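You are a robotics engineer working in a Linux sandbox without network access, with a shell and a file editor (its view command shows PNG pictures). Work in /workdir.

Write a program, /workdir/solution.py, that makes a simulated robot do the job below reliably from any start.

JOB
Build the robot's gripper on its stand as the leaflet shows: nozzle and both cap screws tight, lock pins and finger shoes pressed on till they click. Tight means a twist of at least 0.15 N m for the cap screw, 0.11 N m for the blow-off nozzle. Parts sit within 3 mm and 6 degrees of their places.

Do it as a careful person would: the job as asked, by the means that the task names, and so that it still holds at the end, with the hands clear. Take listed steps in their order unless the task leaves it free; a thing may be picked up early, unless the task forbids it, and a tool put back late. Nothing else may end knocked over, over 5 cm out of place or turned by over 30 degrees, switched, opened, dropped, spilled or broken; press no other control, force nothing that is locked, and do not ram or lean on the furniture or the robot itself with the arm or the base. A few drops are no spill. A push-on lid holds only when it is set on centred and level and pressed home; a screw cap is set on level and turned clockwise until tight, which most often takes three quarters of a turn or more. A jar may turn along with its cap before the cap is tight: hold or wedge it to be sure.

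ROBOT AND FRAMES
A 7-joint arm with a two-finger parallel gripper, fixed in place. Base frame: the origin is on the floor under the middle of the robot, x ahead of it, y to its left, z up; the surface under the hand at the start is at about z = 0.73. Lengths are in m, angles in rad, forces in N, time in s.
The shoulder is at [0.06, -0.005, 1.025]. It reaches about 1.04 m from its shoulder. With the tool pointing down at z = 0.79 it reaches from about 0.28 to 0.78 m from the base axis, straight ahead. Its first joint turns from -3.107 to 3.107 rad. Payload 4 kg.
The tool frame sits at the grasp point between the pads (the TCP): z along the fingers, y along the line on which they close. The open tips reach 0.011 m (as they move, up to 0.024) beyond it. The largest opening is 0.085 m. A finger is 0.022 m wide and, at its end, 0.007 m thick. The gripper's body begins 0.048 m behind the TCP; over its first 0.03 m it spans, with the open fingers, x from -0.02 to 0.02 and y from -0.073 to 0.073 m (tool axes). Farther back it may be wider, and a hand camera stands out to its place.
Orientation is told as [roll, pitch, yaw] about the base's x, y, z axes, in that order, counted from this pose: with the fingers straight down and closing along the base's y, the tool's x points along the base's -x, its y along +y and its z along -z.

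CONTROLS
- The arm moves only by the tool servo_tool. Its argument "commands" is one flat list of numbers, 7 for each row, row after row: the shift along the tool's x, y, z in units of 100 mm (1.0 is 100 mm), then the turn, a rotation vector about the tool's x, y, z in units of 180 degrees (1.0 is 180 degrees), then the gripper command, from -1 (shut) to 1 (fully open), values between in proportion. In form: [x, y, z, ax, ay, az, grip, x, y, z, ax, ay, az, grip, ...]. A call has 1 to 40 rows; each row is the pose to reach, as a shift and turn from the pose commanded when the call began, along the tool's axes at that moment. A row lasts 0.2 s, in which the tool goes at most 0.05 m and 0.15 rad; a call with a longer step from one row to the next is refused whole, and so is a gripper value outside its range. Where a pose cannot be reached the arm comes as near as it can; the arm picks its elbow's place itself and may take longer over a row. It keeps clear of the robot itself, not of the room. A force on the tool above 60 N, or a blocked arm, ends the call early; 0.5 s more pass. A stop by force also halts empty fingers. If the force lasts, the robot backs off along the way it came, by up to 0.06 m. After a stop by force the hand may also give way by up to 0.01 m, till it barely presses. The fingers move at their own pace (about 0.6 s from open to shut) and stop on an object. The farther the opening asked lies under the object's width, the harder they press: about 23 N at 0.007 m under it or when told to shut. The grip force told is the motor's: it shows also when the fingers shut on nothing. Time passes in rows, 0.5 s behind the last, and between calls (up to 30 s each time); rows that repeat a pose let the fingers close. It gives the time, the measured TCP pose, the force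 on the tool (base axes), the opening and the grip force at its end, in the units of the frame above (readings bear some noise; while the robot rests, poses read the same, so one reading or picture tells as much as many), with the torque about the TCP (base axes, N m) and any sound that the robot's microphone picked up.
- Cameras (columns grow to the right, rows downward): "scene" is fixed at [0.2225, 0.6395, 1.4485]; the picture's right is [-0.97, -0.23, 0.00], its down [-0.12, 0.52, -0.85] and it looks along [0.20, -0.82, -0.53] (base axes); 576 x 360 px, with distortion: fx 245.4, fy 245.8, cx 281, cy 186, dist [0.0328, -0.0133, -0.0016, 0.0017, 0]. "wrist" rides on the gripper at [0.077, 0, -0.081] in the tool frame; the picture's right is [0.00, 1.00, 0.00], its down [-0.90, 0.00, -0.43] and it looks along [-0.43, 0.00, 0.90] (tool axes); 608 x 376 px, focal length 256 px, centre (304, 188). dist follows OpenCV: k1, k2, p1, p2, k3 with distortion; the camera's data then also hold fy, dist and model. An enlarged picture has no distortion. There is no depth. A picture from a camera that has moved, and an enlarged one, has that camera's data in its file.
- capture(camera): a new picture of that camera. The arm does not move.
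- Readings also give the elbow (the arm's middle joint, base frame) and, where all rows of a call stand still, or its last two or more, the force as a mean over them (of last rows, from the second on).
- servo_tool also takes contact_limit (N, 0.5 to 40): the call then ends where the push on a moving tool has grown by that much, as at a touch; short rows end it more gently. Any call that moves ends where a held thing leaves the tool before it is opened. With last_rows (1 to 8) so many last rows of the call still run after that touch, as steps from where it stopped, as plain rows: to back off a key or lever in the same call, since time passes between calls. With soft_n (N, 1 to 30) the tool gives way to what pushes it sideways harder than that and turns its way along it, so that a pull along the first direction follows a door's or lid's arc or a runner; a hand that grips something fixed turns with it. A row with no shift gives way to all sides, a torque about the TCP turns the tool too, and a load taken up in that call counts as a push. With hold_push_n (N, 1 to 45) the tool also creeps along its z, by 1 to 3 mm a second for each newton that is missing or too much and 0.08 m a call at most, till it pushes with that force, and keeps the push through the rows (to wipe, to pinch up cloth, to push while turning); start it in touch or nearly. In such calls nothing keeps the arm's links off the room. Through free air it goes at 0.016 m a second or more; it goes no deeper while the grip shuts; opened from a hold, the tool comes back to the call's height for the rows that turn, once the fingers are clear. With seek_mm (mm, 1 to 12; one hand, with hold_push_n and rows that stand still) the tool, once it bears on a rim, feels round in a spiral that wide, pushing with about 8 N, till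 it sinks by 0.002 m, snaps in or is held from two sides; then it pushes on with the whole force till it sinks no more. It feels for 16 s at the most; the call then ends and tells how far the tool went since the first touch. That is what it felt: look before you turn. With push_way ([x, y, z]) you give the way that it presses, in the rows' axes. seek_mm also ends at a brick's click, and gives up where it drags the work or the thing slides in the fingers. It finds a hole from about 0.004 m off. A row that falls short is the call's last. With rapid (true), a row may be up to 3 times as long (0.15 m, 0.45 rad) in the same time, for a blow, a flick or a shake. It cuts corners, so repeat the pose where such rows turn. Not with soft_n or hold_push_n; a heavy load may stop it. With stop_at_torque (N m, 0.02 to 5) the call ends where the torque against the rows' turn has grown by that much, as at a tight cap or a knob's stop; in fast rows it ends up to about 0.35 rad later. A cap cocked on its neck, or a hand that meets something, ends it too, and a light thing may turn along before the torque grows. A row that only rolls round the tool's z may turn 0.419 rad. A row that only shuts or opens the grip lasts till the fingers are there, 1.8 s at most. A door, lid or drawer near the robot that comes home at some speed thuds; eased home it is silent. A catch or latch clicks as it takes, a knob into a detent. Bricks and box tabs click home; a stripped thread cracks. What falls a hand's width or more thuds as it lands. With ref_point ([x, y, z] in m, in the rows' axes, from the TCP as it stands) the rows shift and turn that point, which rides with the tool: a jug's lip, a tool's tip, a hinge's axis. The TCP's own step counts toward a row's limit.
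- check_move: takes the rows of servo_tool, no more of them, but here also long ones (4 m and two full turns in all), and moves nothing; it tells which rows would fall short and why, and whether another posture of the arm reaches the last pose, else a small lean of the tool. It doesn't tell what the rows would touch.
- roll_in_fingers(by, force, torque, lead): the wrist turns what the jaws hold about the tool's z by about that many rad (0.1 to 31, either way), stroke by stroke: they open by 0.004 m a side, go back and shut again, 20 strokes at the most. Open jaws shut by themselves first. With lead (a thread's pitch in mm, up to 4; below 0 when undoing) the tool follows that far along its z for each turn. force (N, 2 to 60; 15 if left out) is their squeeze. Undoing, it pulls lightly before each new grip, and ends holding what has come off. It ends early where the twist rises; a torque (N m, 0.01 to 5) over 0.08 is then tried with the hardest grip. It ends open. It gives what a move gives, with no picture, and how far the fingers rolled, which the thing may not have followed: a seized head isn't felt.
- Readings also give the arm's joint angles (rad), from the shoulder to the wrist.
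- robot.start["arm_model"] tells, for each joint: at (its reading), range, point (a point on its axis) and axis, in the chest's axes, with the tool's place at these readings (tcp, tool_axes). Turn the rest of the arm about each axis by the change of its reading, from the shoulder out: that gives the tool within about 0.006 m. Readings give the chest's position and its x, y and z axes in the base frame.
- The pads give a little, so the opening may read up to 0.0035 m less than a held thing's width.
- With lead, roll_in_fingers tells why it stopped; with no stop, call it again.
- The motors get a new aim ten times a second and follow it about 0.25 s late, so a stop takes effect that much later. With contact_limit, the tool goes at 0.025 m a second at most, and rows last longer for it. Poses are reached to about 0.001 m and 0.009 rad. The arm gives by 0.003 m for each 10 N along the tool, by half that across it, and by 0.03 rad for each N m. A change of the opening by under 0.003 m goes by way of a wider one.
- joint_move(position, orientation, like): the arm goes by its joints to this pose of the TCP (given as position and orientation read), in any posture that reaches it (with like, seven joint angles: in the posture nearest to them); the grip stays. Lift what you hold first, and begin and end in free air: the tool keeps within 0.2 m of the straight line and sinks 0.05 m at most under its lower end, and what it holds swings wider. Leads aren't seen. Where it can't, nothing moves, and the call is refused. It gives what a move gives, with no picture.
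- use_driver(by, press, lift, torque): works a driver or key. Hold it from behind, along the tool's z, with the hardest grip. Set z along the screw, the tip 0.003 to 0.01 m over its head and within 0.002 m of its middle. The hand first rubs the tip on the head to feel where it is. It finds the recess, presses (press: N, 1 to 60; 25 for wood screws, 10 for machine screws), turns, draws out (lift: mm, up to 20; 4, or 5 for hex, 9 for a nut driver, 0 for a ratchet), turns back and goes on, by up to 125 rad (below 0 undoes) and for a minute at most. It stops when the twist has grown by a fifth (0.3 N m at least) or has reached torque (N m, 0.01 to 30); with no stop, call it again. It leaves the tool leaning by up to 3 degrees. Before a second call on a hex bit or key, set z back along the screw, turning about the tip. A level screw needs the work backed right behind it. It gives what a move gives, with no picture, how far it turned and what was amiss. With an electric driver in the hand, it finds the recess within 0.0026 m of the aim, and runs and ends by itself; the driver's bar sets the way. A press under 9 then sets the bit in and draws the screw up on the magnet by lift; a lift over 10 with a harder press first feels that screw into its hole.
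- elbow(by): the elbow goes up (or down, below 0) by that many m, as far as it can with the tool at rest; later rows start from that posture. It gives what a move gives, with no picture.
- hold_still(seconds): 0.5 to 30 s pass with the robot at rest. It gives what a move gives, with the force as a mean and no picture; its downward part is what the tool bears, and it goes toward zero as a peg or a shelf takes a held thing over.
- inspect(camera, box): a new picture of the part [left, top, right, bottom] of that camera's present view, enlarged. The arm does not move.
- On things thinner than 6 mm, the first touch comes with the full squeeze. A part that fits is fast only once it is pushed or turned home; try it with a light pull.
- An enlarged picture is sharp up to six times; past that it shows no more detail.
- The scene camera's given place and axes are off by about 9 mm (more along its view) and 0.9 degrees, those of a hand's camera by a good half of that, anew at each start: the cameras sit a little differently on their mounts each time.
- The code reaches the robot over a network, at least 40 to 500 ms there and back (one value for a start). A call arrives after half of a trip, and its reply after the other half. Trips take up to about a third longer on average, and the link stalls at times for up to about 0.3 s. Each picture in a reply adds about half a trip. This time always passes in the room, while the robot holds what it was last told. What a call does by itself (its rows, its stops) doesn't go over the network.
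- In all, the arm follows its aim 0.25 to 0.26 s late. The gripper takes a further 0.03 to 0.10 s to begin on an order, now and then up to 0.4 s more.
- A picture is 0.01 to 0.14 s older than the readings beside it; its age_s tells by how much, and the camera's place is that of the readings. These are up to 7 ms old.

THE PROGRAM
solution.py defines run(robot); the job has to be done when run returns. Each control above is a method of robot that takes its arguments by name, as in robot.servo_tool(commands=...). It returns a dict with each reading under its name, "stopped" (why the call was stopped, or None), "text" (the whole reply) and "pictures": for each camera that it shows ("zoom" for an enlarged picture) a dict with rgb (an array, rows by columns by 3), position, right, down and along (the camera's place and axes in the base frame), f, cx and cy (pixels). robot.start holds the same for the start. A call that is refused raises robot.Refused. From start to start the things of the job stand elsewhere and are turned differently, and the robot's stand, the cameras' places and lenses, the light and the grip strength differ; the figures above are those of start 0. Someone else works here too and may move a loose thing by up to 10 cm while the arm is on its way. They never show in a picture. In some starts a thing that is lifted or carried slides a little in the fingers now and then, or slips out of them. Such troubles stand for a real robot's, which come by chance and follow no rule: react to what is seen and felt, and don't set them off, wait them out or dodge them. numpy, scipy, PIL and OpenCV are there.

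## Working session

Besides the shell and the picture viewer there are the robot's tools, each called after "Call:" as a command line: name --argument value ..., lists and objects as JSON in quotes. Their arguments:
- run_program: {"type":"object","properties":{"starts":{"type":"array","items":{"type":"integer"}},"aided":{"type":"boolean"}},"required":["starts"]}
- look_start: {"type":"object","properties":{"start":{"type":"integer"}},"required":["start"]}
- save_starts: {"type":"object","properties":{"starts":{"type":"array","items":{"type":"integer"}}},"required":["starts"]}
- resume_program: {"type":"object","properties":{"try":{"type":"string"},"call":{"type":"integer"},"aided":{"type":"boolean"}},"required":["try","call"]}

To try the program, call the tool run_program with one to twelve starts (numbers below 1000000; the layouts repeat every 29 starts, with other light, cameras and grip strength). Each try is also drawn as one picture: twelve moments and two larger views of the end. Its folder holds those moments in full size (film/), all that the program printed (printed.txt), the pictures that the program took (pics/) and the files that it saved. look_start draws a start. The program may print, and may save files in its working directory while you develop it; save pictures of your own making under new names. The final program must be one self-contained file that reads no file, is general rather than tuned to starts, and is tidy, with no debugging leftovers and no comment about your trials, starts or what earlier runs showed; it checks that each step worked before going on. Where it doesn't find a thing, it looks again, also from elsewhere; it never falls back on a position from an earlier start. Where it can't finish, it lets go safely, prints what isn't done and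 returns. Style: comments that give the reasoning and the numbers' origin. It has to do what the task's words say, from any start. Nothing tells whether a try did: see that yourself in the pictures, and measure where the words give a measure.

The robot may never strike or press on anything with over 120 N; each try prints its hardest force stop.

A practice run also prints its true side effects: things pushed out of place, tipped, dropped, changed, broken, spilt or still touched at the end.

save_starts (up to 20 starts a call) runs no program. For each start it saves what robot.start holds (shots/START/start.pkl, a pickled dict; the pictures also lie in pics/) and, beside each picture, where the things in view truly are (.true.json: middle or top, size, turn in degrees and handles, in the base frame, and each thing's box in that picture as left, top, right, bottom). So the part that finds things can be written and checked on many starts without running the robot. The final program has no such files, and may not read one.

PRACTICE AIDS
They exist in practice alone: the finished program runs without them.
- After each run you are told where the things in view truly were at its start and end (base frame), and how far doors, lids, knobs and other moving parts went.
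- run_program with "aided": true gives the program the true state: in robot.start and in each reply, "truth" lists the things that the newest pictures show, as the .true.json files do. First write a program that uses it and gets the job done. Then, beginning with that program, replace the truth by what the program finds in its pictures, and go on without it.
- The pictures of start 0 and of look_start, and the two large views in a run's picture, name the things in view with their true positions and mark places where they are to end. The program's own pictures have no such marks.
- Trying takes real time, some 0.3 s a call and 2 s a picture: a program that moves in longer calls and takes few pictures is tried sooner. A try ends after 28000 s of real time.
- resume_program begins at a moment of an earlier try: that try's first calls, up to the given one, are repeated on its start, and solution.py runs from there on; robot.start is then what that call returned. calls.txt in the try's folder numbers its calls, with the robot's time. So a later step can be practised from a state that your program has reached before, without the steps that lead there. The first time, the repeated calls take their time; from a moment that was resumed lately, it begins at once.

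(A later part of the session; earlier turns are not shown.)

```bash
cd /workdir; cat src/f_hand.py
```

```text
# ---------------------------------------------------------------- looking and handling

PARTS = {PLATE: 1, BODY: 1, NOZZLE: 1, SHOE: 2, SENSOR: 2, PIN: 2, FINGER: 2, SCREW: 2, DOWEL: 2}


class Held(Thing):
    """A part in the fingers, with its pose in the tool's frame."""

    def __init__(self, part, pose, centre, width, opening):
        super().__init__(part.shape, pose)
        self.part, self.centre, self.width, self.opening = part, centre, width, opening

    @property
    def grips(self):
        return Grips(self.centre, [inv(self.pose)], [self.width], [0.0])


def alike(pose, thing):
    """The key looks the same turned by half a turn; of the two poses, the one nearer to the thing's."""
    return pose @ turn(z=PI) if thing.shape is KEY and pose[:3, 0] @ thing.pose[:3, 0] < 0 else pose


class Eyes:
    """Finds the things with the wrist camera and keeps their places."""

    def __init__(self, robot):
        self.robot, self.arm = robot, Arm(robot)
        self.lens = robot.start["pictures"]["wrist"]
        self.camera = None
        self.things = []        # all that stands somewhere
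        self.loose = []         # the parts among them that are still to be mounted
        self.held = None
        self.lost = None        # a part that has fallen or been moved, and is not yet found
        self.random = np.random.default_rng(0)

    def others(self, thing):
        return [t for t in self.things if t is not thing]

    def forget(self, part):
        self.things, self.loose = self.others(part), [t for t in self.loose if t is not part]

    def go(self, T, opening=None):
        """Takes the tool through the air to T."""
        arm = self.arm
        for _ in range(3):
            widest = arm.width if self.held else max(opening or 0, arm.width)
            poses = path(arm.aim, T, arm.joints[6], widest, self.held, self.things)
            if poses is None:
                raise Trouble("there is no free way for the hand")
            arrived = arm.follow(poses + [T, T], opening)
            self.feel()
            if arm.raise_elbow(0.45 if arrived else 0.1):
                arrived = arrived and arm.move(T, rest=2)
            if arrived:
                return
        raise Trouble(f"the arm did not get there ({arm.stopped or 'it fell short'})")

    def feel(self):
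        """Checks that what was in the hand still is."""
        if self.held and self.arm.width < self.held.opening - 4:
            part = self.lost = self.held.part
            part.pose, self.held = self.arm.pose @ self.held.pose, None
            raise Trouble(f"the {part.shape.name} has left the fingers")

    def shoot(self, points=None, margin=0.0):
        """A picture from where the camera is: all of it, or enlarged round the points."""
        if points is None:
            picture = self.robot.capture(camera="wrist")["pictures"]["wrist"]
        else:
            local = carry(inv(self.arm.pose @ Camera.MOUNT @ self.camera.error), points)
            depth, size = np.maximum(local[:, 2:], 40), np.array(self.lens["rgb"].shape[1::-1])
            pixels = (self.lens["cx"], self.lens["cy"]) + self.lens["f"] * local[:, :2] / depth
            border = max(margin * self.lens["f"] / depth.mean(), 8)
            low = np.clip(pixels.min(0) - border, 0, size - 40)
            high = np.clip(pixels.max(0) + border, low + 40, size)
            picture = self.robot.inspect(camera="wrist", box=[int(x) for x in (*low, *high)])["pictures"]["zoom"]
        self.camera = self.camera or Camera(picture["rgb"])
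        return View(picture, self.camera, self.arm.width)

    def look(self, point, points, distance, lean=(0, 0, 0), up=None, margin=0.0):
        """Goes to look at a point and gives the view in a list, which is empty if there is no way to."""
        up = unit((point - SHOULDER) * (1, 1, 0)) if up is None else up
        for T in view_poses(point, distance, np.array(lean), up):
            if clearance(Thing(hand_shape(WIDEST, WIDEST), T), self.things) >= 25:
                self.go(T, WIDEST)
                return [self.shoot(points, margin)]
        return []

    def explore(self):
        """Finds the stand, the camera's error, and all the other things."""
        self.things, self.loose = [], []
        for azimuth in (-0.3, 0.4, -1.0, 1.1):
            outward = np.array([np.cos(azimuth), np.sin(azimuth), 0])
            T = next(view_poses(SHOULDER * (1, 1, 0) + BENCH * UP + 600 * outward, 520, np.zeros(3), outward))
            if not self.camera:
                self.arm.unfold(T)
            self.go(T, WIDEST)
            found = search(STAND, [self.shoot()], [], 1)
            if found and found[0].belief > 0.4:
                break
        else:
            raise Trouble("the stand is not to be seen")
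        self.stand = found[0]
        self.things.append(self.stand)
        views = self.calibrate()
        self.things.append(find_leaflet(views, self.stand, self.things))
        self.tray, self.key, self.holder = (self.find(shape, views) for shape in (TRAY, KEY, HOLDER))
        self.key_home = frame(self.key.pose[:3, 0], UP, carry(self.holder.pose, (0, 0, 34 - KEY_DEPTH)))
        # A part that stays hidden might be built over, so there are further looks from other places.
        for again in range(3):
            missing = {shape: count - sum(t.shape is shape for t in self.loose) for shape, count in PARTS.items()}
            if again and any(missing.values()):
                views = self.survey(vary=True)
            for shape, count in missing.items():
                self.loose += self.discover(shape, views, count)

    def calibrate(self):
        """Finds how the camera sits on its mount, from views of the stand that differ in all ways.

        Only views with the stand off their middle tell the camera's roll from the stand's turn, so
        a wide view and those of a survey count too. All of them are returned, the wide one first.
        """
        X, Y = self.stand.pose[:3, 0], self.stand.pose[:3, 1]
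        close, offsets, leeway = [], [], (20, 20, 5, 0.002, 0.002, 1)
        for distance, lean, up in ((340, 0.6 * Y, Y), (260, 0.35 * X, Y + 2 * X), (420, 0 * X, Y + 2 * X),
                                   (300, 0 * X, Y), (260, -0.35 * X, Y - 2 * X), (280, -0.35 * Y, Y)):
            for view in self.look(self.stand.middle, carry(self.stand.pose, STAND.corners), distance, lean, up, 18):
                close.append(view)
                offsets.append((view.hand.pose - self.arm.pose)[:3, 3])
        fit(self.stand, close, [], 14, leeway, calibrate=True)
        views = self.look(carry(self.stand.pose, (0, 190, 0)), None, 520, up=Y) + self.survey()
        if [fit(self.stand, close + views, [], reach, leeway, calibrate=True) for reach in (5, 2)][-1] < SURE:
            raise Trouble("the views of the stand do not agree")
        # The tool's readings, the camera's places and the bench's height differ by a millimetre or so.
        rise = (BENCH - self.stand.pose[2, 3]) * UP
        self.stand.pose = frame(self.stand.pose[:3, 0], UP, self.stand.pose[:3, 3] + rise)
        self.camera.rise += rise[2]
        self.arm.rebase(np.mean(offsets, axis=0) + rise)
        return views + close

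    def survey(self, spots=None, vary=False):
        """Views from above of these spots, or of all the bench round the stand; each overlaps the next by half."""
        if spots is None:
            spots = carry(self.stand.pose, [(x, y, 0) for row, y in enumerate((250, 90, -70, -230))
                                            for x in (-360, -160, 40, 240, 440)[::(-1) ** row]])
        field = np.array([(-210, -125, 0), (210, -125, 0), (210, 125, 0), (-210, 125, 0)]) @ self.stand.pose[:3, :3].T
        offset, lean = self.random.uniform(-1, 1, (2, 3)) * ((70, 70, 0), (0.3, 0.3, 0)) * vary
        return [view for spot in spots + offset
                for view in self.look(spot, spot + field, 440 - 50 * vary, lean, self.stand.pose[:3, 1])]

    def discover(self, shape, views, wanted, near=None):
        """Up to so many new things of a shape. Doubtful ones count only after a close look."""
        def allowed(point):
            # The job's things lie within half a metre of the stand, unless they have been moved or dropped.
            return any(np.linalg.norm((point - centre)[:2]) < radius
                       for centre, radius in ((self.stand.pose[:3, 3], 520), (near, 200)) if centre is not None)

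        kept = []
        for thing in search(shape, views, self.things, wanted, allowed)[:wanted + 3] if wanted else ():
            if len(kept) < wanted and all(np.linalg.norm(t.middle - thing.middle) > shape.radius / 2 for t in kept):
                others = list(self.things)
                self.things.append(thing)
                resting_pose = supported(thing, others)
                if thing.belief > SURE and thing.upright and gap(resting_pose, thing.pose)[0] < 4:
                    thing.pose = resting_pose
                    kept.append(thing)
                # A part that seems to float is a pattern on some other thing.
                elif self.examine(thing) and (shape not in PARTS or clearance(thing, others, 4) < 4 or thing.belief > 0.65):
                    kept.append(thing)
                else:
                    self.forget(thing)
        return kept

    def find(self, shape, views=(), near=None):
        """A new thing of a shape: from these views, else round the point near, else anywhere."""
        found = self.discover(shape, views, 1)
        if not found and near is not None:
            spots = near * (1, 1, 0) + BENCH * UP + np.outer((-60, 0, 60), self.stand.pose[:3, 1] + self.stand.pose[:3, 0])
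            found = self.discover(shape, self.survey(spots), 1, near)
        found = found or self.discover(shape, self.survey(vary=True), 1, near)
        if not found:
            raise Trouble(f"the {shape.name} is not to be seen")
        return found[0]

    def close_views(self, thing, choice=0):
        """A view of the thing from above, and one from the side from which the least of it is hidden (choice 1: the other)."""
        middle, corners = thing.middle, carry(thing.pose, thing.shape.corners)
        distance, outward = 170 + 1.2 * thing.shape.radius, unit((middle - SHOULDER) * (1, 1, 0))
        points = thing.skin()[::7]

        def hidden(lean):
            eye = middle - unit(lean - UP) * distance
            return np.mean(cast(self.others(thing), eye, unit(points - eye))[0] < np.linalg.norm(points - eye, axis=1))

        side = sorted((0.55 * np.cross(UP, outward) * s + 0.15 * outward for s in (1, -1)), key=hidden)[choice]
        return [view for lean in (0 * side, side) for view in self.look(middle, corners, distance, lean, margin=16)]

    def measure(self, thing, views, others, rise=4.0):
        """Fits a thing that is about where it was thought to be, and up to rise higher or lower; it may lean."""
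        axis = thing.pose[:3, abs(thing.pose[2, :3]).argmax()]
        level, middle = abs(axis[2]) > 0.99, thing.middle
        upward = axis * np.sign(axis[2])
        squared = shift(*middle) @ turn(*unit(np.cross(upward, UP)) * angle_between(upward, UP)) @ shift(*-middle) @ thing.pose
        tries = []
        for tilt, pose in ((0.002, squared), (0.1, thing.pose))[not level:]:
            trial = Thing(thing.shape, pose, thing.placed)
            score = belief(trial, views, others, 4, leeway=(20, 20, rise, tilt, tilt, 1))
            # Resting straight is exact where it holds, so a lean has to be plain to be believed.
            doubt = 0.08 + (abs(trial.pose[2, :3]).max() > np.cos(0.035))
            tries.append((score - doubt * (level and tilt == 0.1), score, trial.pose))
        _, thing.belief, thing.pose = max(tries, key=lambda t: t[0])

    def measure_at_rest(self, thing, views, others):
        """Fits a loose thing. What is under it tells its height better than the views do, unless it is propped up."""
        self.measure(thing, views, others)
        resting_thing = Thing(thing.shape, supported(thing, others), thing.placed)
        sunk = (resting_thing.pose - thing.pose)[2, 3]
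        self.measure(resting_thing, views, others, rise=0.05)
        handicap = 0.7 if abs(sunk) < 2.5 or (sunk > 0 and thing.upright) else 1
        if impossible(thing, others) or resting_thing.belief > thing.belief * handicap:
            thing.pose, thing.belief = resting_thing.pose, resting_thing.belief * (not impossible(resting_thing, others))

    def examine(self, thing):
        """Looks closely at a loose thing and puts its pose right; tells whether it is there."""
        others = self.others(thing)
        for _ in range(2):
            aim, views = thing.middle, self.close_views(thing)
            self.measure_at_rest(thing, views, others)
            for rival in search(thing.shape, views, others, 1, propped=True)[:1] if thing.belief < 0.6 else ():
                if np.linalg.norm(rival.middle - thing.middle) < 40:
                    self.measure_at_rest(rival, views, others)
                    if rival.belief > thing.belief:
                        thing.pose, thing.belief = alike(rival.pose, thing), rival.belief
            if np.linalg.norm(thing.middle - aim) < 12:     # else the views may have cut it off
                break
        if thing.shape is SHOE and thing.belief > 0.35:
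            self.find_hollow(thing, views)
        return thing.belief > 0.35

    def find_hollow(self, shoe, views):
        """Tells a shoe's foot from its top, by a look at one of them."""
        poses = shoe.pose, shoe.pose @ shift(z=19) @ UPSIDE_DOWN
        for pose, reverse in (poses, poses[::-1]):
            foot, inward = pose[:3, 3], pose[:3, 2]
            if abs(inward[2]) < 0.5:
                views = self.look(foot, carry(pose, SHOE.corners), 200, 0.9 * inward, margin=10)
            for view in views:
                eye = view.pose[:3, 3]
                free = cast(self.others(shoe), eye, unit(foot - eye)[None])[0][0] > np.linalg.norm(foot - eye)
                if free and unit(foot - eye) @ inward > 0.3:
                    shoe.pose = pose if hollow(pose, view) else reverse
                    return


class Hands(Eyes):
    """Takes parts up and sets them down."""

    def fetch(self, part, goal=None):
        """Takes a part in hand with a grip that suits the station that goal(things) gives, or any parking place.

        Returns the station and the grip. On the way the part may be set down and gripped anew.
        """
        misses = 0
        for _ in range(10):
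            if misses > 3:
                break
            if not self.examine(part):
                self.find_again(part)
            others = self.others(part)
            station = goal and goal(others)
            # Every third miss gives a grip of another kind its chance.
            hops = misses % 3 < 2 and plan(resting(part, others), station, self)
            last = hops and len(hops) == 1
            hops = hops or rescue(part, others, station, self)
            if not hops or not self.pick(part, *hops[0][:2]):
                misses += 1
                if not hops or misses == 3:
                    self.nudge(part)
                continue
            _, grip, end = hops[0]
            if last:
                return end, grip
            self.lower(end, grip)
            self.release(end, grip)
            misses = 0
        raise Trouble(f"the {part.shape.name} could not be taken up")

    def nudge(self, part):
        """Pushes a part that cannot be gripped where it is to some other place."""
        arm, stroke = self.arm, sweep(part, self.others(part), self.random)
        if stroke:
            start, end, opening = stroke
            self.go(start @ shift(z=-HOVER), opening)
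            if arm.move(start, step=4, contact_limit=4):
                arm.move(end, step=2, contact_limit=8)
                arm.move(shift(*3 * unit((start - end)[:3, 3])) @ arm.aim)
            arm.move(arm.aim @ shift(z=-HOVER), step=8, contact_limit=10)

    def find_again(self, part):
        """Looks for a part that is no longer where it was."""
        self.lost, self.things = part, self.others(part)
        found = self.find(part.shape, near=part.middle)
        part.pose, part.placed = alike(found.pose, part), False
        self.lost, self.things = None, self.others(found) + [part]
        self.examine(part)

    def reach(self, part, station, grip):
        """Brings the open fingers round a part. Gives the pose that they will leave it in, or None."""
        arm, (pose, tool, opening) = self.arm, station.choice(grip)
        self.go(tool @ shift(z=-HOVER), opening)
        # A last look, since someone may have moved the part while the arm was on its way.
        view = self.shoot(carry(part.pose, part.shape.corners), 10)
        outline = Outline(part, view, station.things)
        if len(outline.points) > 15 and outline.agreement() < 0.15:
            return None
        arm.move(tool @ shift(z=-25), step=12, contact_limit=6)
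        if arm.settle(tool @ shift(z=-20), contact_limit=6):
            if arm.follow([tool @ shift(z=-back) for back in (15, 11, 8, 6, 4, 2, 1, 0, 0, 0)], contact_limit=6):
                if gap(arm.pose, tool)[0] > 1.2:
                    arm.aim = arm.pose
                    arm.move(tool, rest=2, contact_limit=6)
        if gap(arm.pose, tool)[0] < 3:
            return pose
        arm.move(tool @ shift(z=-HOVER), step=12)
        return None

    def pick(self, part, station, grip):
        """Grips a part and lifts it free; tells whether that worked."""
        arm, grips, opening = self.arm, station.grips, station.choice(grip)[2]
        pose = self.reach(part, station, grip)
        if pose is None:
            return False
        arm.follow([arm.aim], 0)
        if grips.width[grip] - 4 < arm.width < opening - 2:
            self.held = Held(part, self.squared(inv(arm.pose) @ pose, grips, grip), grips.centre, grips.width[grip], arm.width)
            self.things = self.others(part)
            lifted = arm.move(shift(*station.way * (station.depth + 8)) @ arm.aim, step=5, contact_limit=20)
            self.feel()
            if lifted:
                return True
        self.let_go(opening)
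        return False

    @staticmethod
    def squared(seen, grips, grip):
        """A part's pose in the shut fingers: they centre and square it, and leave it three freedoms of six."""
        planned = inv(grips.poses[grip])
        centre = carry(planned, grips.centre)
        offset = (carry(seen, grips.centre) - centre) * (1, 0, 1)
        return shift(*centre + offset) @ turn(y=rotation_vector(seen @ inv(planned))[1]) @ shift(*-centre) @ planned

    def check_hold(self):
        """Looks whether the part has slid down in the fingers, and allows for it."""
        held = self.held
        view = self.shoot(carry(self.arm.pose @ held.pose, held.shape.corners), 10)
        tool = view.hand.pose
        part = Thing(held.shape, tool @ held.pose)
        agreement = fit(part, [view], self.things, 5, (0.1, 0.1, 5, 0.003, 0.003, 0.003))
        slide = (part.pose - tool @ held.pose)[2, 3]
        # One view places a small part to some 2 mm, so less than that is no slide.
        if agreement > 0.4 and slide < -2:
            held.pose = inv(tool) @ shift(z=slide) @ tool @ held.pose

    def sight_tip(self):
        """Finds the held key's tip, which a small pivot in the fingers moves far.

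        One view cannot tell its height from its place, so it first touches the tray.
        """
        arm, held, tray = self.arm, self.held, self.tray
        spots = carry(tray.pose, np.mgrid[-70:71:10, 30:51:10, 28:29].reshape(3, -1).T)
        room = np.minimum(np.min([t.distance(spots) for t in self.others(tray)], axis=0), 40)
        spots = spots[np.argsort(np.linalg.norm(spots - tray.middle, axis=1) / 100 - room)]
        stations = (Station(KEY, shift(*spot), 0, self.things, spins=12, grips=held.grips) for spot in spots[:6])
        station = next((s for s in stations if s.suits(0)), None)
        if station is None:
            return
        pose, tool, _ = station.choice(0)
        self.go(shift(z=25) @ tool)
        arm.move(shift(z=-10) @ tool, step=1.5, contact_limit=2)
        arm.press(-UP, 2, 4)
        self.feel()
        held.pose = held.pose @ shift(z=-self.height(station))
        arm.move(shift(z=25) @ arm.aim, rest=2)
        self.feel()
        view = self.shoot((arm.pose @ held.pose)[None, :3, 3], 18)
        tip = find_tip(view.hand.pose @ held.pose, view)
        if tip is not None:         # the key has pivoted about its handle
            tip = carry(inv(view.hand.pose), tip)
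            held.pose = frame(held.pose[:3, 0], carry(held.pose, HOLDS[KEY][0]) - tip, tip)

    def tap(self, part, force):
        """Pushes on a part's top with the shut fingers; tells how much higher it is than its pose has it."""
        arm = self.arm
        station = Station(part.shape, part.pose, 0, self.others(part), usual_grips(part.shape).straight)
        tool = station.choice(best_grip(station))[1]
        tool = shift(z=part.skin()[:, 2].max() + tip_reach(0) - tool[2, 3]) @ tool
        self.go(shift(z=15) @ tool, 0)
        arm.move(shift(z=-10) @ tool, step=1.5, contact_limit=3)
        arm.press(-UP, force, 4 + force // 4)
        rise = (arm.pose - tool)[2, 3]
        arm.move(shift(z=30) @ arm.aim, step=10)
        return rise

    def height(self, station):
        """How far the held part still is from a station."""
        return ((self.arm.pose @ self.held.pose) - station.pose)[:3, 3] @ station.way

    def lower(self, station, grip):
        """Brings the held part down to a station, into its hole if it has one."""
        arm, pose, way, depth = self.arm, station.choice(grip)[0], station.way, station.depth

        def tool(height):
            return shift(*way * height) @ pose @ inv(self.held.pose)

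        if self.held.shape is KEY and depth:
            self.sight_tip()
        self.go(tool(depth + 20))
        if self.held.shape is not KEY:
            self.check_hold()
        arm.move(tool(depth + 5), step=6, contact_limit=5)
        arm.settle(tool(depth + 5), contact_limit=5)
        # Short rows keep the first touch gentle; the chamfers lead a part in from about half a mm off.
        arm.move(tool(-3), step=1.5, contact_limit=7)
        self.feel()
        entered = max(3.5, depth - 5) if depth else 6.0
        if depth and self.height(station) > entered:
            arm.press(-way, 5, 6)
        if depth and self.height(station) > entered:
            arm.press(-way, 10, 2, seek_mm=4)
        self.feel()
        if self.height(station) > entered:
            raise Trouble(f"the {self.held.shape.name} stays {self.height(station):.0f} mm above its place")
        if depth > 6 and self.height(station) > 3:
            arm.press(-way, 10, 8)

    def let_go(self, opening):
        """Opens the fingers and draws them back."""
        arm = self.arm
        if self.held:
            self.held.part.pose, self.held.part.placed = arm.pose @ self.held.pose, True
            self.things.append(self.held.part)
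        self.held = None
        if arm.force[2] > 3:            # else the arm would spring forward as the fingers open
            arm.move(shift(z=GIVE * (arm.force[2] - 2)) @ arm.aim, rest=1)
        arm.follow([arm.aim], opening)
        arm.move(arm.aim @ shift(z=-HOVER), step=12, contact_limit=15)

    def release(self, station, grip):
        """Lets go at a station; in a hole of the tray the part slides to the bottom."""
        part = self.held.part
        self.let_go(station.choice(grip)[2])
        if station.depth and self.tray.distance(station.pose[None, :3, 3])[0] < 0:
            part.pose = supported(Thing(part.shape, station.choice(grip)[0]), [self.tray])

    def set_down(self):
        """Parks the held part: upright if the grip allows, else on the bench as it hangs."""
        held, stand = self.held, self.stand
        hanging = self.arm.pose @ held.pose
        for stations in (parking(held.shape, self, self.things, grips=held.grips),
                         on_the_bench(held.shape, shift(*-hanging[:3, 3]) @ hanging, free_spots(held.shape, stand, self.things),
                                      self.things, spins=1, grips=held.grips)):
            for station in sorted(stations, key=lambda s: s.cost.min()):
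                if station.suits(0):
                    self.lower(station, 0)
                    return self.release(station, 0)
        raise Trouble(f"there is no place to set the {held.shape.name} down")

    def free_hand(self):
        """After trouble: sets down what is held and takes the hand up, as far as that can be done."""
        arm = self.arm
        for _ in range(3):
            try:
                arm.aim = arm.pose
                if not self.held:
                    return self.let_go(min(arm.width + 8, WIDEST))
                arm.move(shift(z=25) @ arm.aim, step=3, contact_limit=20)
                self.feel()
                return self.set_down()
            except (Trouble, self.robot.Refused):
                pass
        # With no way to a free place, the part goes straight down till it bears on something.
        arm.move(shift(z=BENCH - arm.pose[2, 3]) @ arm.pose, step=3, contact_limit=5)
        self.let_go(min(arm.width + 8, WIDEST))
```

```bash
cd /workdir; cat src/g_job.py; cat dev/q9.py; cat dev/o.py; cat dev/t_job.py
```

```text
# ---------------------------------------------------------------- the job

# The leaflet's parts in their order: the shape, what it sits on, its pose on that, and how far it slides in.
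SIDES = {"left": -1, "right": 1}
STEPS = {"plate": (PLATE, "stand", shift(z=40), 10),
         **{f"{side} dowel": (DOWEL, "plate", shift(38 * s, -11, 4), 10) for side, s in SIDES.items()},
         "body": (BODY, "plate", shift(z=14), 16),
         **{f"{side} screw": (SCREW, "body", shift(66 * s, 0, -3), 11) for side, s in SIDES.items()},
         "nozzle": (NOZZLE, "plate", shift(97.5, 0, 9), 5),
         **{f"{side} sensor": (SENSOR, "body", shift(24 * s, -33, 10), 16) for side, s in SIDES.items()},
         **{f"{side} finger": (FINGER, "body", turn(z=PI * (s < 0)) @ shift(33, 0, 46), 7) for side, s in SIDES.items()},
         **{f"{side} pin": (PIN, f"{side} finger", shift(9, 0, -6), 18) for side in SIDES},
         **{f"{side} shoe": (SHOE, f"{side} finger", shift(-13, 0, 44), 12) for side in SIDES}}
LEAD = 1.25 / (2 * PI)      # an M8 screw sinks so many mm for each rad, 7 mm in all
BACKLASH = 0.07             # the key turns so far to either side in the socket
# The key's tip gets this far under a screw's top: in the socket, in its chamfer if the flats don't match, on its rim.
IN_SOCKET, IN_CHAMFER, ON_RIM = 4.1, 1.1, -1.1
# The chamfer leads the tip in from 1.1 mm off; these are the places to try round the likeliest one.
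TRIALS = [np.zeros(3)] * 2 + [radius * np.array([np.cos(a), np.sin(a), 0]) for radius, count in ((1.4, 6), (2.8, 12))
                              for a in np.arange(count) * 2 * PI / count]


class Job(Hands):
    def __init__(self, robot):
        super().__init__(robot)
        self.parts = {}         # by the names of the steps
        self.tight = set()      # the names of the screws that are

    def work(self):
        """The steps in their order, as (what, action)."""
        steps = [("finding the things", self.explore), ("clearing the stand", self.clear)]
        for name in STEPS:
            steps.append((f"mounting the {name}", functools.partial(self.mount, name)))
            if name == "right screw":
                steps += [("tightening the screws", self.tighten_screws), ("putting the key back", self.put_back)]
            if name == "nozzle":
                steps.append(("tightening the nozzle", self.tighten_nozzle))
        return steps

    def build(self):
        steps = self.work()
        for index, (what, action) in enumerate(steps):
            for _ in range(8):
                try:
                    if self.lost:
                        self.find_again(self.lost)
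                    action()
                    break
                except (Trouble, self.robot.Refused) as trouble:
                    print(f"Trouble with {what}: {trouble}.")
                    self.free_hand()
            else:
                print("Not done: " + ", ".join(what for what, _ in steps[index:]) + ".")
                break
        self.arm.move(shift(z=40) @ self.arm.aim, contact_limit=10)

    def clear(self):
        """Parks the parts that lie on the plate, or where the gripper will hem them in."""
        built = {"stand": self.stand}
        for name, (shape, base, pose, _) in STEPS.items():
            built[name] = Thing(shape, built[base].pose @ pose)
        gripper = list(built.values())[1:]
        for part in sorted((t for t in self.loose if t.shape is not PLATE), key=lambda t: -t.pose[2, 3]):
            lifted = [Thing(PLATE, shift(z=z) @ t.pose) for t in self.loose if t.shape is PLATE for z in (8, 22)]
            column = [Thing(part.shape, shift(z=z) @ part.pose) for z in (15, 40, 65)]
            if (clearance(Thing(part.shape, shift(z=4) @ part.pose), lifted, 1) < 0.5
                    or min(clearance(t, gripper, 12) for t in column) < 11):
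                station, grip = self.fetch(part)
                self.lower(station, grip)
                self.release(station, grip)

    def next_part(self, shape):
        parts = [t for t in self.loose if t.shape is shape] or [self.find(shape)]
        part = max(parts, key=lambda t: t.belief + t.upright)
        self.loose = [t for t in self.loose if t is not part]
        return part

    def sits(self, part):
        """Looks whether a part sits where it was put, and notes how it has used its play."""
        pose, views = part.pose, []
        # The job allows 3 mm and 6 degrees, of which some is left for the error of the look.
        # A screw that is not yet turned in may lean farther.
        slack = 1.8 if part.shape is SCREW else 1.0
        for side in (0, 1):
            seen = Thing(part.shape, pose, placed=True)
            views += self.close_views(part, side)
            self.measure(seen, views, self.others(part))
            offset = np.linalg.norm((seen.middle - part.middle) * (1, 1, 0.8))
            angle = angle_between(seen.pose[:3, 2], UP) if part.shape.spins else gap(seen.pose, pose)[1]
            if seen.belief > 0.3 and offset < 2.5 * slack and angle < 0.09 * slack:
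                part.pose = frame(seen.pose[:3, 0], UP, (*seen.middle[:2], 0)) @ shift(*-part.shape.middle[:2], pose[2, 3])
                return True
        return False

    def mount(self, name):
        shape, below, pose, depth = STEPS[name]
        base = self.parts.get(below, self.stand)
        if name not in self.parts:
            self.parts[name] = self.next_part(shape)
        elif base is not self.stand and not self.sits(base):
            # What went wrong has moved the part below too. It can be set anew while nothing else is on it.
            if not any(STEPS[other][1] == below for other in self.parts if other != name):
                self.mount(below)
        part, pose = self.parts[name], base.pose @ pose
        snaps, grips = shape in (PIN, SHOE), usual_grips(shape)
        # A push from a leaning hand would tip the part, which only a thin one in a loose hole forgives.
        allowed = grips.steep if shape.spins and not snaps else grips.straight
        station, grip = self.fetch(part, lambda things: Station(shape, pose, depth, things, allowed))
        clicks = self.arm.clicks
        self.lower(station, grip)
        if snaps and self.arm.clicks == clicks:
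            self.arm.press(-UP, 22, 10)         # more would push the part through the fingers
        self.release(station, grip)
        part.pose = station.choice(grip)[0]
        if snaps and self.arm.clicks == clicks and self.tap(part, 40) > 1.2 and self.arm.clicks == clicks:
            raise Trouble(f"the {shape.name} does not click")
        if not (snaps and self.arm.clicks > clicks or self.sits(part)):
            raise Trouble(f"the {shape.name} is not seen at its place")

    def tighten_screws(self):
        names = [f"{side} screw" for side in SIDES if f"{side} screw" not in self.tight]
        for name in names:
            screw, seat = self.parts[name], self.seat(name)
            screw.pose = shift(*seat[:2], screw.pose[2, 3])
            screw.pose = shift(z=self.tap(screw, 4)) @ screw.pose
            if not -2.5 < screw.pose[2, 3] + 26 - seat[2] < 9.5:
                self.mount(name)
                raise Trouble(f"the {name} did not stand in its thread")
            views = self.close_views(screw)
            self.measure(screw, views, self.others(screw), rise=0.05)
            if screw.belief < 0.3:
                raise Trouble(f"the {name} is not seen")
            yaw = socket_heading(screw, views[0])
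            screw.pose = frame((np.cos(yaw), np.sin(yaw), 0), screw.pose[:3, 2], screw.pose[:3, 3])
        # The hand may lean a little, in the way that has the camera look down along the key; so it can swing
        # farthest, too. Held by its ends, the handle hides least of the tip.
        grips = usual_grips(KEY)
        allowed = grips.steep & (grips.poses[:, 2, 0] > -0.01) & (grips.width == 72)
        self.fetch(self.key, lambda things: Station(KEY, shift(*self.seat(names[0]) + 8 * UP), 0, things, allowed, spins=12))
        self.sight_tip()
        for name in names:
            self.drive(self.parts[name], self.seat(name))
            self.tight.add(name)

    def seat(self, name):
        """Where the middle of a screw's top is when it is tight."""
        return carry(self.parts["body"].pose @ STEPS[name][2], (0, 0, 26 - 7))

    def key_at(self, point, yaw, rise=0.0):
        """The tool's pose that has the key upright, with its tip so far above the point."""
        return shift(*point + rise * UP) @ turn(z=yaw) @ inv(self.held.pose)

    def key_tip(self):
        return (self.arm.pose @ self.held.pose)[:3, 3]

    def key_yaw(self, near):
        return near + (heading(self.arm.pose @ self.held.pose) - near + PI) % (2 * PI) - PI

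    def turn_key(self, centre, a, b, step, **options):
        """Turns the key from yaw a to b, following the thread, with centre its tip's place at yaw 0; gives the yaw reached."""
        arm = self.arm
        poses = [self.key_at(centre, yaw, yaw * LEAD) for yaw in np.linspace(a, b, 2 + int(abs(a - b) / step))]
        arm.follow(straight(arm.aim, poses[1]) + poses[2:], **options)
        self.feel()
        return self.key_yaw((a + b) / 2)

    def key_range(self, point):
        """The first and the last yaw of a stroke at this point: five sixths of a turn and a little, if the arm can."""
        yaws = np.arange(0, 4 * PI, 0.02)
        within = np.isfinite(strain(np.array([self.key_at(point, yaw, 5) for yaw in yaws])))
        arc = max((yaws[list(run)] for fine, run in itertools.groupby(range(len(yaws)), within.__getitem__) if fine),
                  key=len, default=[0])
        if arc[-1] - arc[0] < 2:
            raise Trouble("the arm cannot swing the key")
        return min(arc[-1] - 0.03, arc[0] + 5.26), arc[0] - 0.12

    def sight_screw(self, screw, yaw):
        """Holds the key over a screw and looks where its top is now; driving shifts the plate in its play."""
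        self.go(self.key_at(carry(screw.pose, (0, 0, 26)), yaw, 35))
        view, seen = self.shoot(carry(screw.pose, SCREW.corners), 8), Thing(SCREW, screw.pose)
        others = [Thing(KEY, view.hand.pose @ self.held.pose), *self.others(screw)]
        if fit(seen, [view], others, 5, (5, 5, 0.05, 0.002, 0.002, 1)) > 0.4:
            screw.pose = shift(*(seen.pose - screw.pose)[:2, 3]) @ screw.pose
        return carry(screw.pose, (0, 0, 26))

    def feel_rim(self, top, yaw):
        """A screw's top with its height put right by a touch on the rim; poking round may have turned it down."""
        arm, rim = self.arm, top + 5 * self.parts["body"].pose[:3, 1]
        arm.move(self.key_at(rim, yaw, 6), step=6, rest=1, contact_limit=4)
        arm.move(self.key_at(rim, yaw, -5), step=1.2, contact_limit=4)
        self.feel()
        height = self.key_tip()[2] + ON_RIM
        arm.move(shift(z=6) @ arm.aim)
        return np.r_[top[:2], height]

    def drive(self, screw, seat):
        """Turns a screw tight in strokes round the key, which need not lie along the tool's axis.

        All strokes begin at about the same yaw, so the place where the key last went in is the best aim.
        """
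        arm, (first, last) = self.arm, self.key_range(seat)
        start = first - (first - heading(screw.pose)) % (PI / 3)
        top = seen = self.sight_screw(screw, start)
        for _ in range(40):
            if np.linalg.norm((top - seen)[:2]) > 3.5 or not self.enter(top, start, TRIALS[:8]):
                self.sight_tip()
                if carry(self.held.pose, HOLDS[KEY][0])[2] > tip_reach(72) - 5:
                    raise Trouble("the key has slid to the finger tips")
                top = seen = self.feel_rim(self.sight_screw(screw, start), start)
                if not self.enter(top, start, TRIALS):
                    raise Trouble("the key does not go into the screw")
            tip, entered = self.key_tip(), self.key_yaw(start)
            socket, tight = self.stroke(tip - entered * LEAD * UP, entered, last)
            top = np.r_[tip[:2], (top[2] + tip[2] + IN_SOCKET) / 2 - (entered - socket) * LEAD]
            screw.pose = shift(*seen[:2], top[2] - 26)
            poses = [self.key_at(top, socket, rise) for rise in (-2, 1, 4, 7, 7, 7)]
            if tight:
                arm.follow(poses + [self.key_at(top, socket, rise) for rise in (15, 25)])
                if top[2] > seat[2] + 2.5:
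                    raise Trouble(f"the screw binds {top[2] - seat[2]:.0f} mm above its seat")
                return
            start = first - (first - socket) % (PI / 3)
            back = np.linspace(socket, start, 2 + int(abs(start - socket) / 0.145))[1:]
            arm.follow(poses + [self.key_at(top, yaw, 7) for yaw in back])
        raise Trouble("the screw does not come tight")

    def stroke(self, centre, yaw, last):
        """Turns the key in the socket and eases it off; gives the socket's yaw and whether the screw is tight."""
        arm, tight = self.arm, False
        # A fast stroke runs on after its stop, so that only feels for the seat. From there a slow one
        # goes on to 0.24 N m, which leaves a margin over the 0.15 asked for.
        yaw = self.turn_key(centre, yaw, last, 0.142, stop_at_torque=0.12)
        if "torque" in arm.stopped:
            eased = self.turn_key(centre, yaw, yaw + BACKLASH, 0.1)
            yaw = self.turn_key(centre, eased, max(yaw - 0.65, last - 0.3), 0.02, stop_at_torque=0.24)
            tight = "torque" in arm.stopped
        return self.turn_key(centre, yaw, yaw + BACKLASH, 0.1), tight

    def enter(self, top, yaw, offsets):
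        """Pokes round a screw's top till the key is in the socket; tells whether it is."""
        arm = self.arm

        def depth():
            return top[2] - self.key_tip()[2]

        for offset in offsets:
            arm.move(self.key_at(top + offset, yaw, 5), step=4, rest=1, contact_limit=4)
            touched = not arm.move(self.key_at(top + offset, yaw, -9), step=1.2, contact_limit=4)
            self.feel()
            if touched and (ON_RIM + IN_CHAMFER) / 2 < depth() < IN_SOCKET - 0.8:
                arm.press(-UP, 5, 4)
                if depth() < (IN_CHAMFER + IN_SOCKET) / 2:
                    # Within a sixth of a turn the flats match.
                    tip = self.key_tip()
                    arm.press(-UP, 5, [shift(*tip) @ turn(z=-angle) @ shift(*-tip) @ arm.aim
                                       for angle in np.linspace(0.07, 1.12, 16)], stop_at_torque=0.12)
            reached = depth()
            if touched and (IN_CHAMFER + IN_SOCKET) / 2 < reached < IN_SOCKET + 2.5:
                return True
            arm.move(shift(z=7 + max(reached, 0)) @ arm.aim, step=4)
            if reached < ON_RIM - 2:        # the key has slid down in the fingers
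                break
        return False

    def put_back(self):
        def home(things, **options):
            return Station(KEY, self.key_home, KEY_DEPTH, things, **options)

        station, grip = self.held and home(self.things, grips=self.held.grips), 0
        if not (station and station.suits(grip)):
            if self.held:
                self.set_down()
            station, grip = self.fetch(self.key, home)
        self.lower(station, grip)
        self.release(station, grip)
        self.key.pose = self.key_home
        if not self.examine(self.key) or gap(self.key.pose, self.key_home)[0] > 8:
            raise Trouble("the key is not seen in its holder")
        self.review()

    def review(self):
        """Looks anew at the plate and the body, which twisting shifts in their play; what they carry goes along."""
        for name, part in self.parts.items():
            _, below, pose, _ = STEPS[name]
            pose = self.parts.get(below, self.stand).pose @ pose
            part.pose = shift(z=(part.pose - pose)[2, 3]) @ pose
            if part.shape in (PLATE, BODY):
                self.sits(part)

    def tighten_nozzle(self):
        arm, nozzle = self.arm, self.parts["nozzle"]
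        station = Station(NOZZLE, nozzle.pose, 0, self.others(nozzle), usual_grips(NOZZLE).centred)
        grip = best_grip(station)
        if self.reach(nozzle, station, grip) is None:
            raise Trouble("the fingers do not get round the nozzle")
        # 0.16 N m leaves a margin over the 0.11 asked for; the thread's pitch is 1.5 mm.
        for _ in range(4):
            arm.control("roll_in_fingers", by=31, force=15, torque=0.16, lead=1.5)
            if "rose to the torque" in arm.stopped:
                break
        else:
            raise Trouble(f"the nozzle did not come tight ({arm.stopped})")
        # All the twisting has turned the plate to the end of its play; the nozzle is a handle to centre it by.
        place = self.stand.pose @ STEPS["plate"][2] @ STEPS["nozzle"][2]
        arm.follow([arm.aim], 0)
        arm.move(shift(*(place - arm.pose)[:2, 3]) @ arm.aim, step=0.5, rest=2, contact_limit=8)
        self.let_go(station.choice(grip)[2])
        nozzle.pose = shift(z=self.parts["plate"].pose[2, 3] + 3 - nozzle.pose[2, 3]) @ nozzle.pose
        self.review()
        if not self.sits(nozzle):
            raise Trouble("the nozzle is not seen at its place")


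def run(robot):
    Job(robot).build()
exec(open('/workdir/dev/off.py').read())
run='029_start170'; job=state(run,8); o=job.others(job.key); home=Station(KEY,job.key_home,KEY_DEPTH,o)
k=Thing(KEY,shift(450,-200,BENCH+124)@UPSIDE_DOWN); s=resting(k,o); G=s.grips
print(s.depth, np.isfinite(s.cost).sum())
for g in np.flatnonzero(np.isfinite(s.cost[0])):
    ok=s.suits(g)
    if ok: print(g,G.width[g],np.degrees(angle_between(-G.poses[g][:3,2],UP)).round(),s.cost[0,g])
spots=free_spots(KEY,job.stand,o)[:1]; print(spots)
OPT.update(cap=3200,troubles=9)


# ---- development only: trace of the job
import time, pickle, traceback, os
TS_ = {'plate': (15.5, 0, 7), 'body': (0, -10.5, 26), 'finger': (0, 0, 28), 'pin': (0, 0, 17.5), 'sensor': (0, 0, 21.5), 'dowel': (0, 0, 13),
       'screw': (0, 0, 13), 'nozzle': (0, 0, 41.5), 'shoe': (0, 0, 9.5), 'key': (0, 0, 62)}
SHAPES_ = {v.name: v for v in list(globals().values()) if isinstance(v, Shape)}
OPT = {}
class Pk(pickle.Pickler):
    def persistent_id(s, o):
        if isinstance(o, Shape): return o.name
        if isinstance(o, (View, Recorder)): return '-'
        if isinstance(o, type) and o in (Thing, Camera, Arm): return '*' + o.__name__
class Un(pickle.Unpickler):
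    def persistent_load(s, n): return REC if n == '-' else globals()[n[1:]] if n[0] == '*' else SHAPES_[n]
def log(*a):
    TR.write(f"[{REC.n} {REC.t:.0f}s cpu{time.process_time():.0f}] " + ' '.join(str(np.round(x, 1)) if isinstance(x, (float, np.ndarray, np.floating)) else str(x) for x in a) + '\n'); TR.flush()
def vs_truth(t):
    k = t.shape.name.split()[-1]; c = [x for x in REC.truth if x['name'].split()[-1] == k]
    if k not in TS_ or not c: return ''
    m = carry(t.pose, TS_[k]); x = min(c, key=lambda x: np.linalg.norm(np.array(x['centre']) * 1000 - m))
    dy = (np.degrees(heading(t.pose)) - x['yaw'] + 90) % 180 - 90
    return f"err {np.round(m - np.array(x['centre']) * 1000, 1)} " + ('' if t.shape.spins else f"dyaw {dy:.1f} ") + f"tilt {np.degrees(angle_between(t.pose[:3, 2], UP)):.0f}/{x['tilt']}"
def where(t): return carry(inv(JOB.stand.pose), t.middle).round(0) if hasattr(JOB, 'stand') else t.middle.round(0)
def wrap(owner, name, after, before=None):
    f = owner[name] if isinstance(owner, dict) else getattr(owner, name)
    def g(*a, **k):
        if before: before(*a, **k)
        r = f(*a, **k)
        if after: after(r, *a, **k)
        return r
    if isinstance(owner, dict): owner[name] = g
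    else: setattr(owner, name, g)
def hops_text(h):
    return 'NONE' if not h else '>'.join(f"{np.degrees(angle_between(-a.choice(g)[1][:3, 2], UP)):.0f}/{np.degrees(angle_between(-b.choice(g)[1][:3, 2], UP)):.0f} w{a.grips.width[g]} o{a.choice(g)[2]}/{b.choice(g)[2]} c{a.cost[:, g].min():.1f}/{b.cost[:, g].min():.1f} at{(carry(inv(a.grips.poses[g]), a.grips.centre) - (0, 0, tip_reach(a.grips.width[g])))[::2].round()}" for a, g, b in h)
def run(robot):
    global REC, TR, JOB
    REC, TR = Recorder(robot), open('trace.txt', 'w')
    np.set_printoptions(suppress=True)
    wrap(Eyes, 'measure', lambda r, s, t, *a, **k: log(' measure', t.shape.name, where(t), f'b{t.belief:.2f}', vs_truth(t)))
    wrap(Eyes, 'discover', lambda r, s, sh, v, w, *a: w and log(' discover', sh.name, *[f'{where(t)} b{t.belief:.2f}' for t in r]))
    wrap(globals(), 'find_leaflet', lambda r, *a: log(' leaflet', where(r), f'b{r.belief:.2f}', 'cam', JOB.camera.error[:3, 3], 'bias', JOB.arm.bias))
    wrap(globals(), 'plan', lambda r, *a: log(' plan', hops_text(r)))
    wrap(globals(), 'rescue', lambda r, *a: log(' rescue', hops_text(r)))
    wrap(globals(), 'sweep', lambda r, *a: log(' sweep', r and [carry(inv(JOB.stand.pose) @ P, (0, r[2] / 2 + 4, tip_reach(r[2]))).round(1) for P in r[:2]], r and r[2]))
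    wrap(Hands, 'nudge', lambda r, s, p: log(' nudged'))
    wrap(globals(), 'path', lambda r, *a: r is None and log(' path NONE'))
    wrap(Hands, 'pick', lambda r, s, *a: log(' pick', r, 'width', s.arm.width))
    wrap(Hands, 'check_hold', lambda r, s: log(' hold', (s.held.pose - s.h0)[:3, 3], f'{np.degrees(gap(s.held.pose, s.h0)[1]):.1f}deg', vs_truth(Thing(s.held.shape, s.arm.pose @ s.held.pose))) if s.held else 0, lambda s: setattr(s, 'h0', s.held.pose))
    wrap(Hands, 'lower', lambda r, s, st, g, *a, **k: log(' lowered', (s.arm.pose @ s.held.pose - st.choice(g)[0])[:3, 3], 'F', s.arm.force))
    wrap(Arm, 'press', lambda r, s, w, f, *a, **k: log(' press', f, r, 'z', (s.pose @ JOB.held.pose)[2, 3] - 730 if JOB.held else s.pose[2, 3] - 730, 'F', s.force))
    def trouble(s):
        log('!! TROUBLE', traceback.format_exc().split('\n')[-2]); OPT['n'] = OPT.get('n', 0) + 1
        if OPT['n'] >= OPT.get('troubles', 7): raise RuntimeError('too many troubles')
    wrap(Hands, 'free_hand', None, trouble)
    wrap(Hands, 'tap', lambda r, s, p, f: log(' tap', p.shape.name, f, 'rise', r, 'top', p.skin()[:, 2].max() - 730 + r))
    def key_truth():
        return [(np.round(np.array(x['centre']) * 1000, 1), x['tilt']) for x in REC.truth if x['name'].split()[-1] == 'key']
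    wrap(Hands, 'sight_tip', lambda r, s: log(' tip', (s.held.pose - s.h0)[:3, 3], f'{np.degrees(gap(s.held.pose, s.h0)[1]):.1f}deg', vs_truth(Thing(KEY, s.arm.pose @ s.held.pose))), lambda s: setattr(s, 'h0', s.held.pose))
    wrap(Job, 'enter', lambda r, s, top, yaw, o: log(' entered' if r else ' NOT in', (s.arm.pose @ s.held.pose)[:3, 3] - top, 'F', s.arm.force, 'top', top[2] - 730))
    wrap(Job, 'sight_screw', lambda r, s, sc, yaw: log(' screw', (sc.pose - s.h0)[:2, 3], vs_truth(sc)), lambda s, sc, yaw: setattr(s, 'h0', sc.pose))
    wrap(Job, 'feel_rim', lambda r, s, top, yaw: log(' rim', r[2] - 730, 'was', top[2] - 730))
    wrap(Job, 'key_range', lambda r, s, p: log(' range', np.degrees(r[0] - r[1])))
    wrap(Job, 'review', lambda r, s: log(' review', *[(carry(inv(s.stand.pose), s.parts['plate'].pose[:3, 3])[:2].round(1), round(np.degrees(heading(inv(s.stand.pose) @ s.parts['plate'].pose)), 1))]))
    wrap(Job, 'sits', lambda r, s, p: log(' sits', p.shape.name, r))
    wrap(Job, 'drive', lambda r, s, *a: log(' driven'))
    def stroke(r, s, poses, *a, **k):
        if 'stop_at_torque' in k: log('  stroke', k['stop_at_torque'], len(poses), 'yaw', np.degrees(heading(s.pose @ JOB.held.pose)), 'tq', np.round(REC.last['wrist_torque'], 2).tolist(), 'F', s.force)
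        if k.get('contact_limit') == 4 and JOB.held and not r: log('  poke', carry(inv(JOB.stand.pose), JOB.key_tip()))
        if REC.t > OPT.get('cap', 2700): raise RuntimeError('time cap')
    wrap(Arm, 'follow', stroke)
    if OPT.get('loose'):
        Job.tighten_screws = Job.tighten_nozzle = Job.put_back = lambda s: None
    REC.log = log
    JOB = job = Job(REC) if not OPT.get('state') else Job.__new__(Job)
    first = 0
    if OPT.get('state'):
        first, job.__dict__ = Un(open(OPT['state'], 'rb')).load(); job.lens = job.lens or dict(rgb=np.zeros((376, 608, 3)), f=256.5, cx=304, cy=188)
    def keep(k):
        d = dict(job.__dict__); d.pop('work'); d.pop('h0', 0); d['lens'] = dict(job.lens, rgb=np.zeros((376, 608, 0)))
        Pk(open(f'state{k:02d}_{REC.n}.pkl', 'wb')).dump((k, d))
    steps = job.work()
    def traced(k, what, action):
        def go():
            try:
                if hasattr(job, 'stand') and not job.held: keep(k)
            except Exception as e: log('keep failed', e)
            log('==', k, what); action()
        return what, go
    job.work = lambda: [traced(k, *s) for k, s in enumerate(steps) if first <= k <= OPT.get('last', 99)]
    try:
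        job.build()
    except Exception:
        log(traceback.format_exc()); print(traceback.format_exc()[-400:])
    log('end'); print(f'{REC.n} calls, cpu {time.process_time():.0f}')
```

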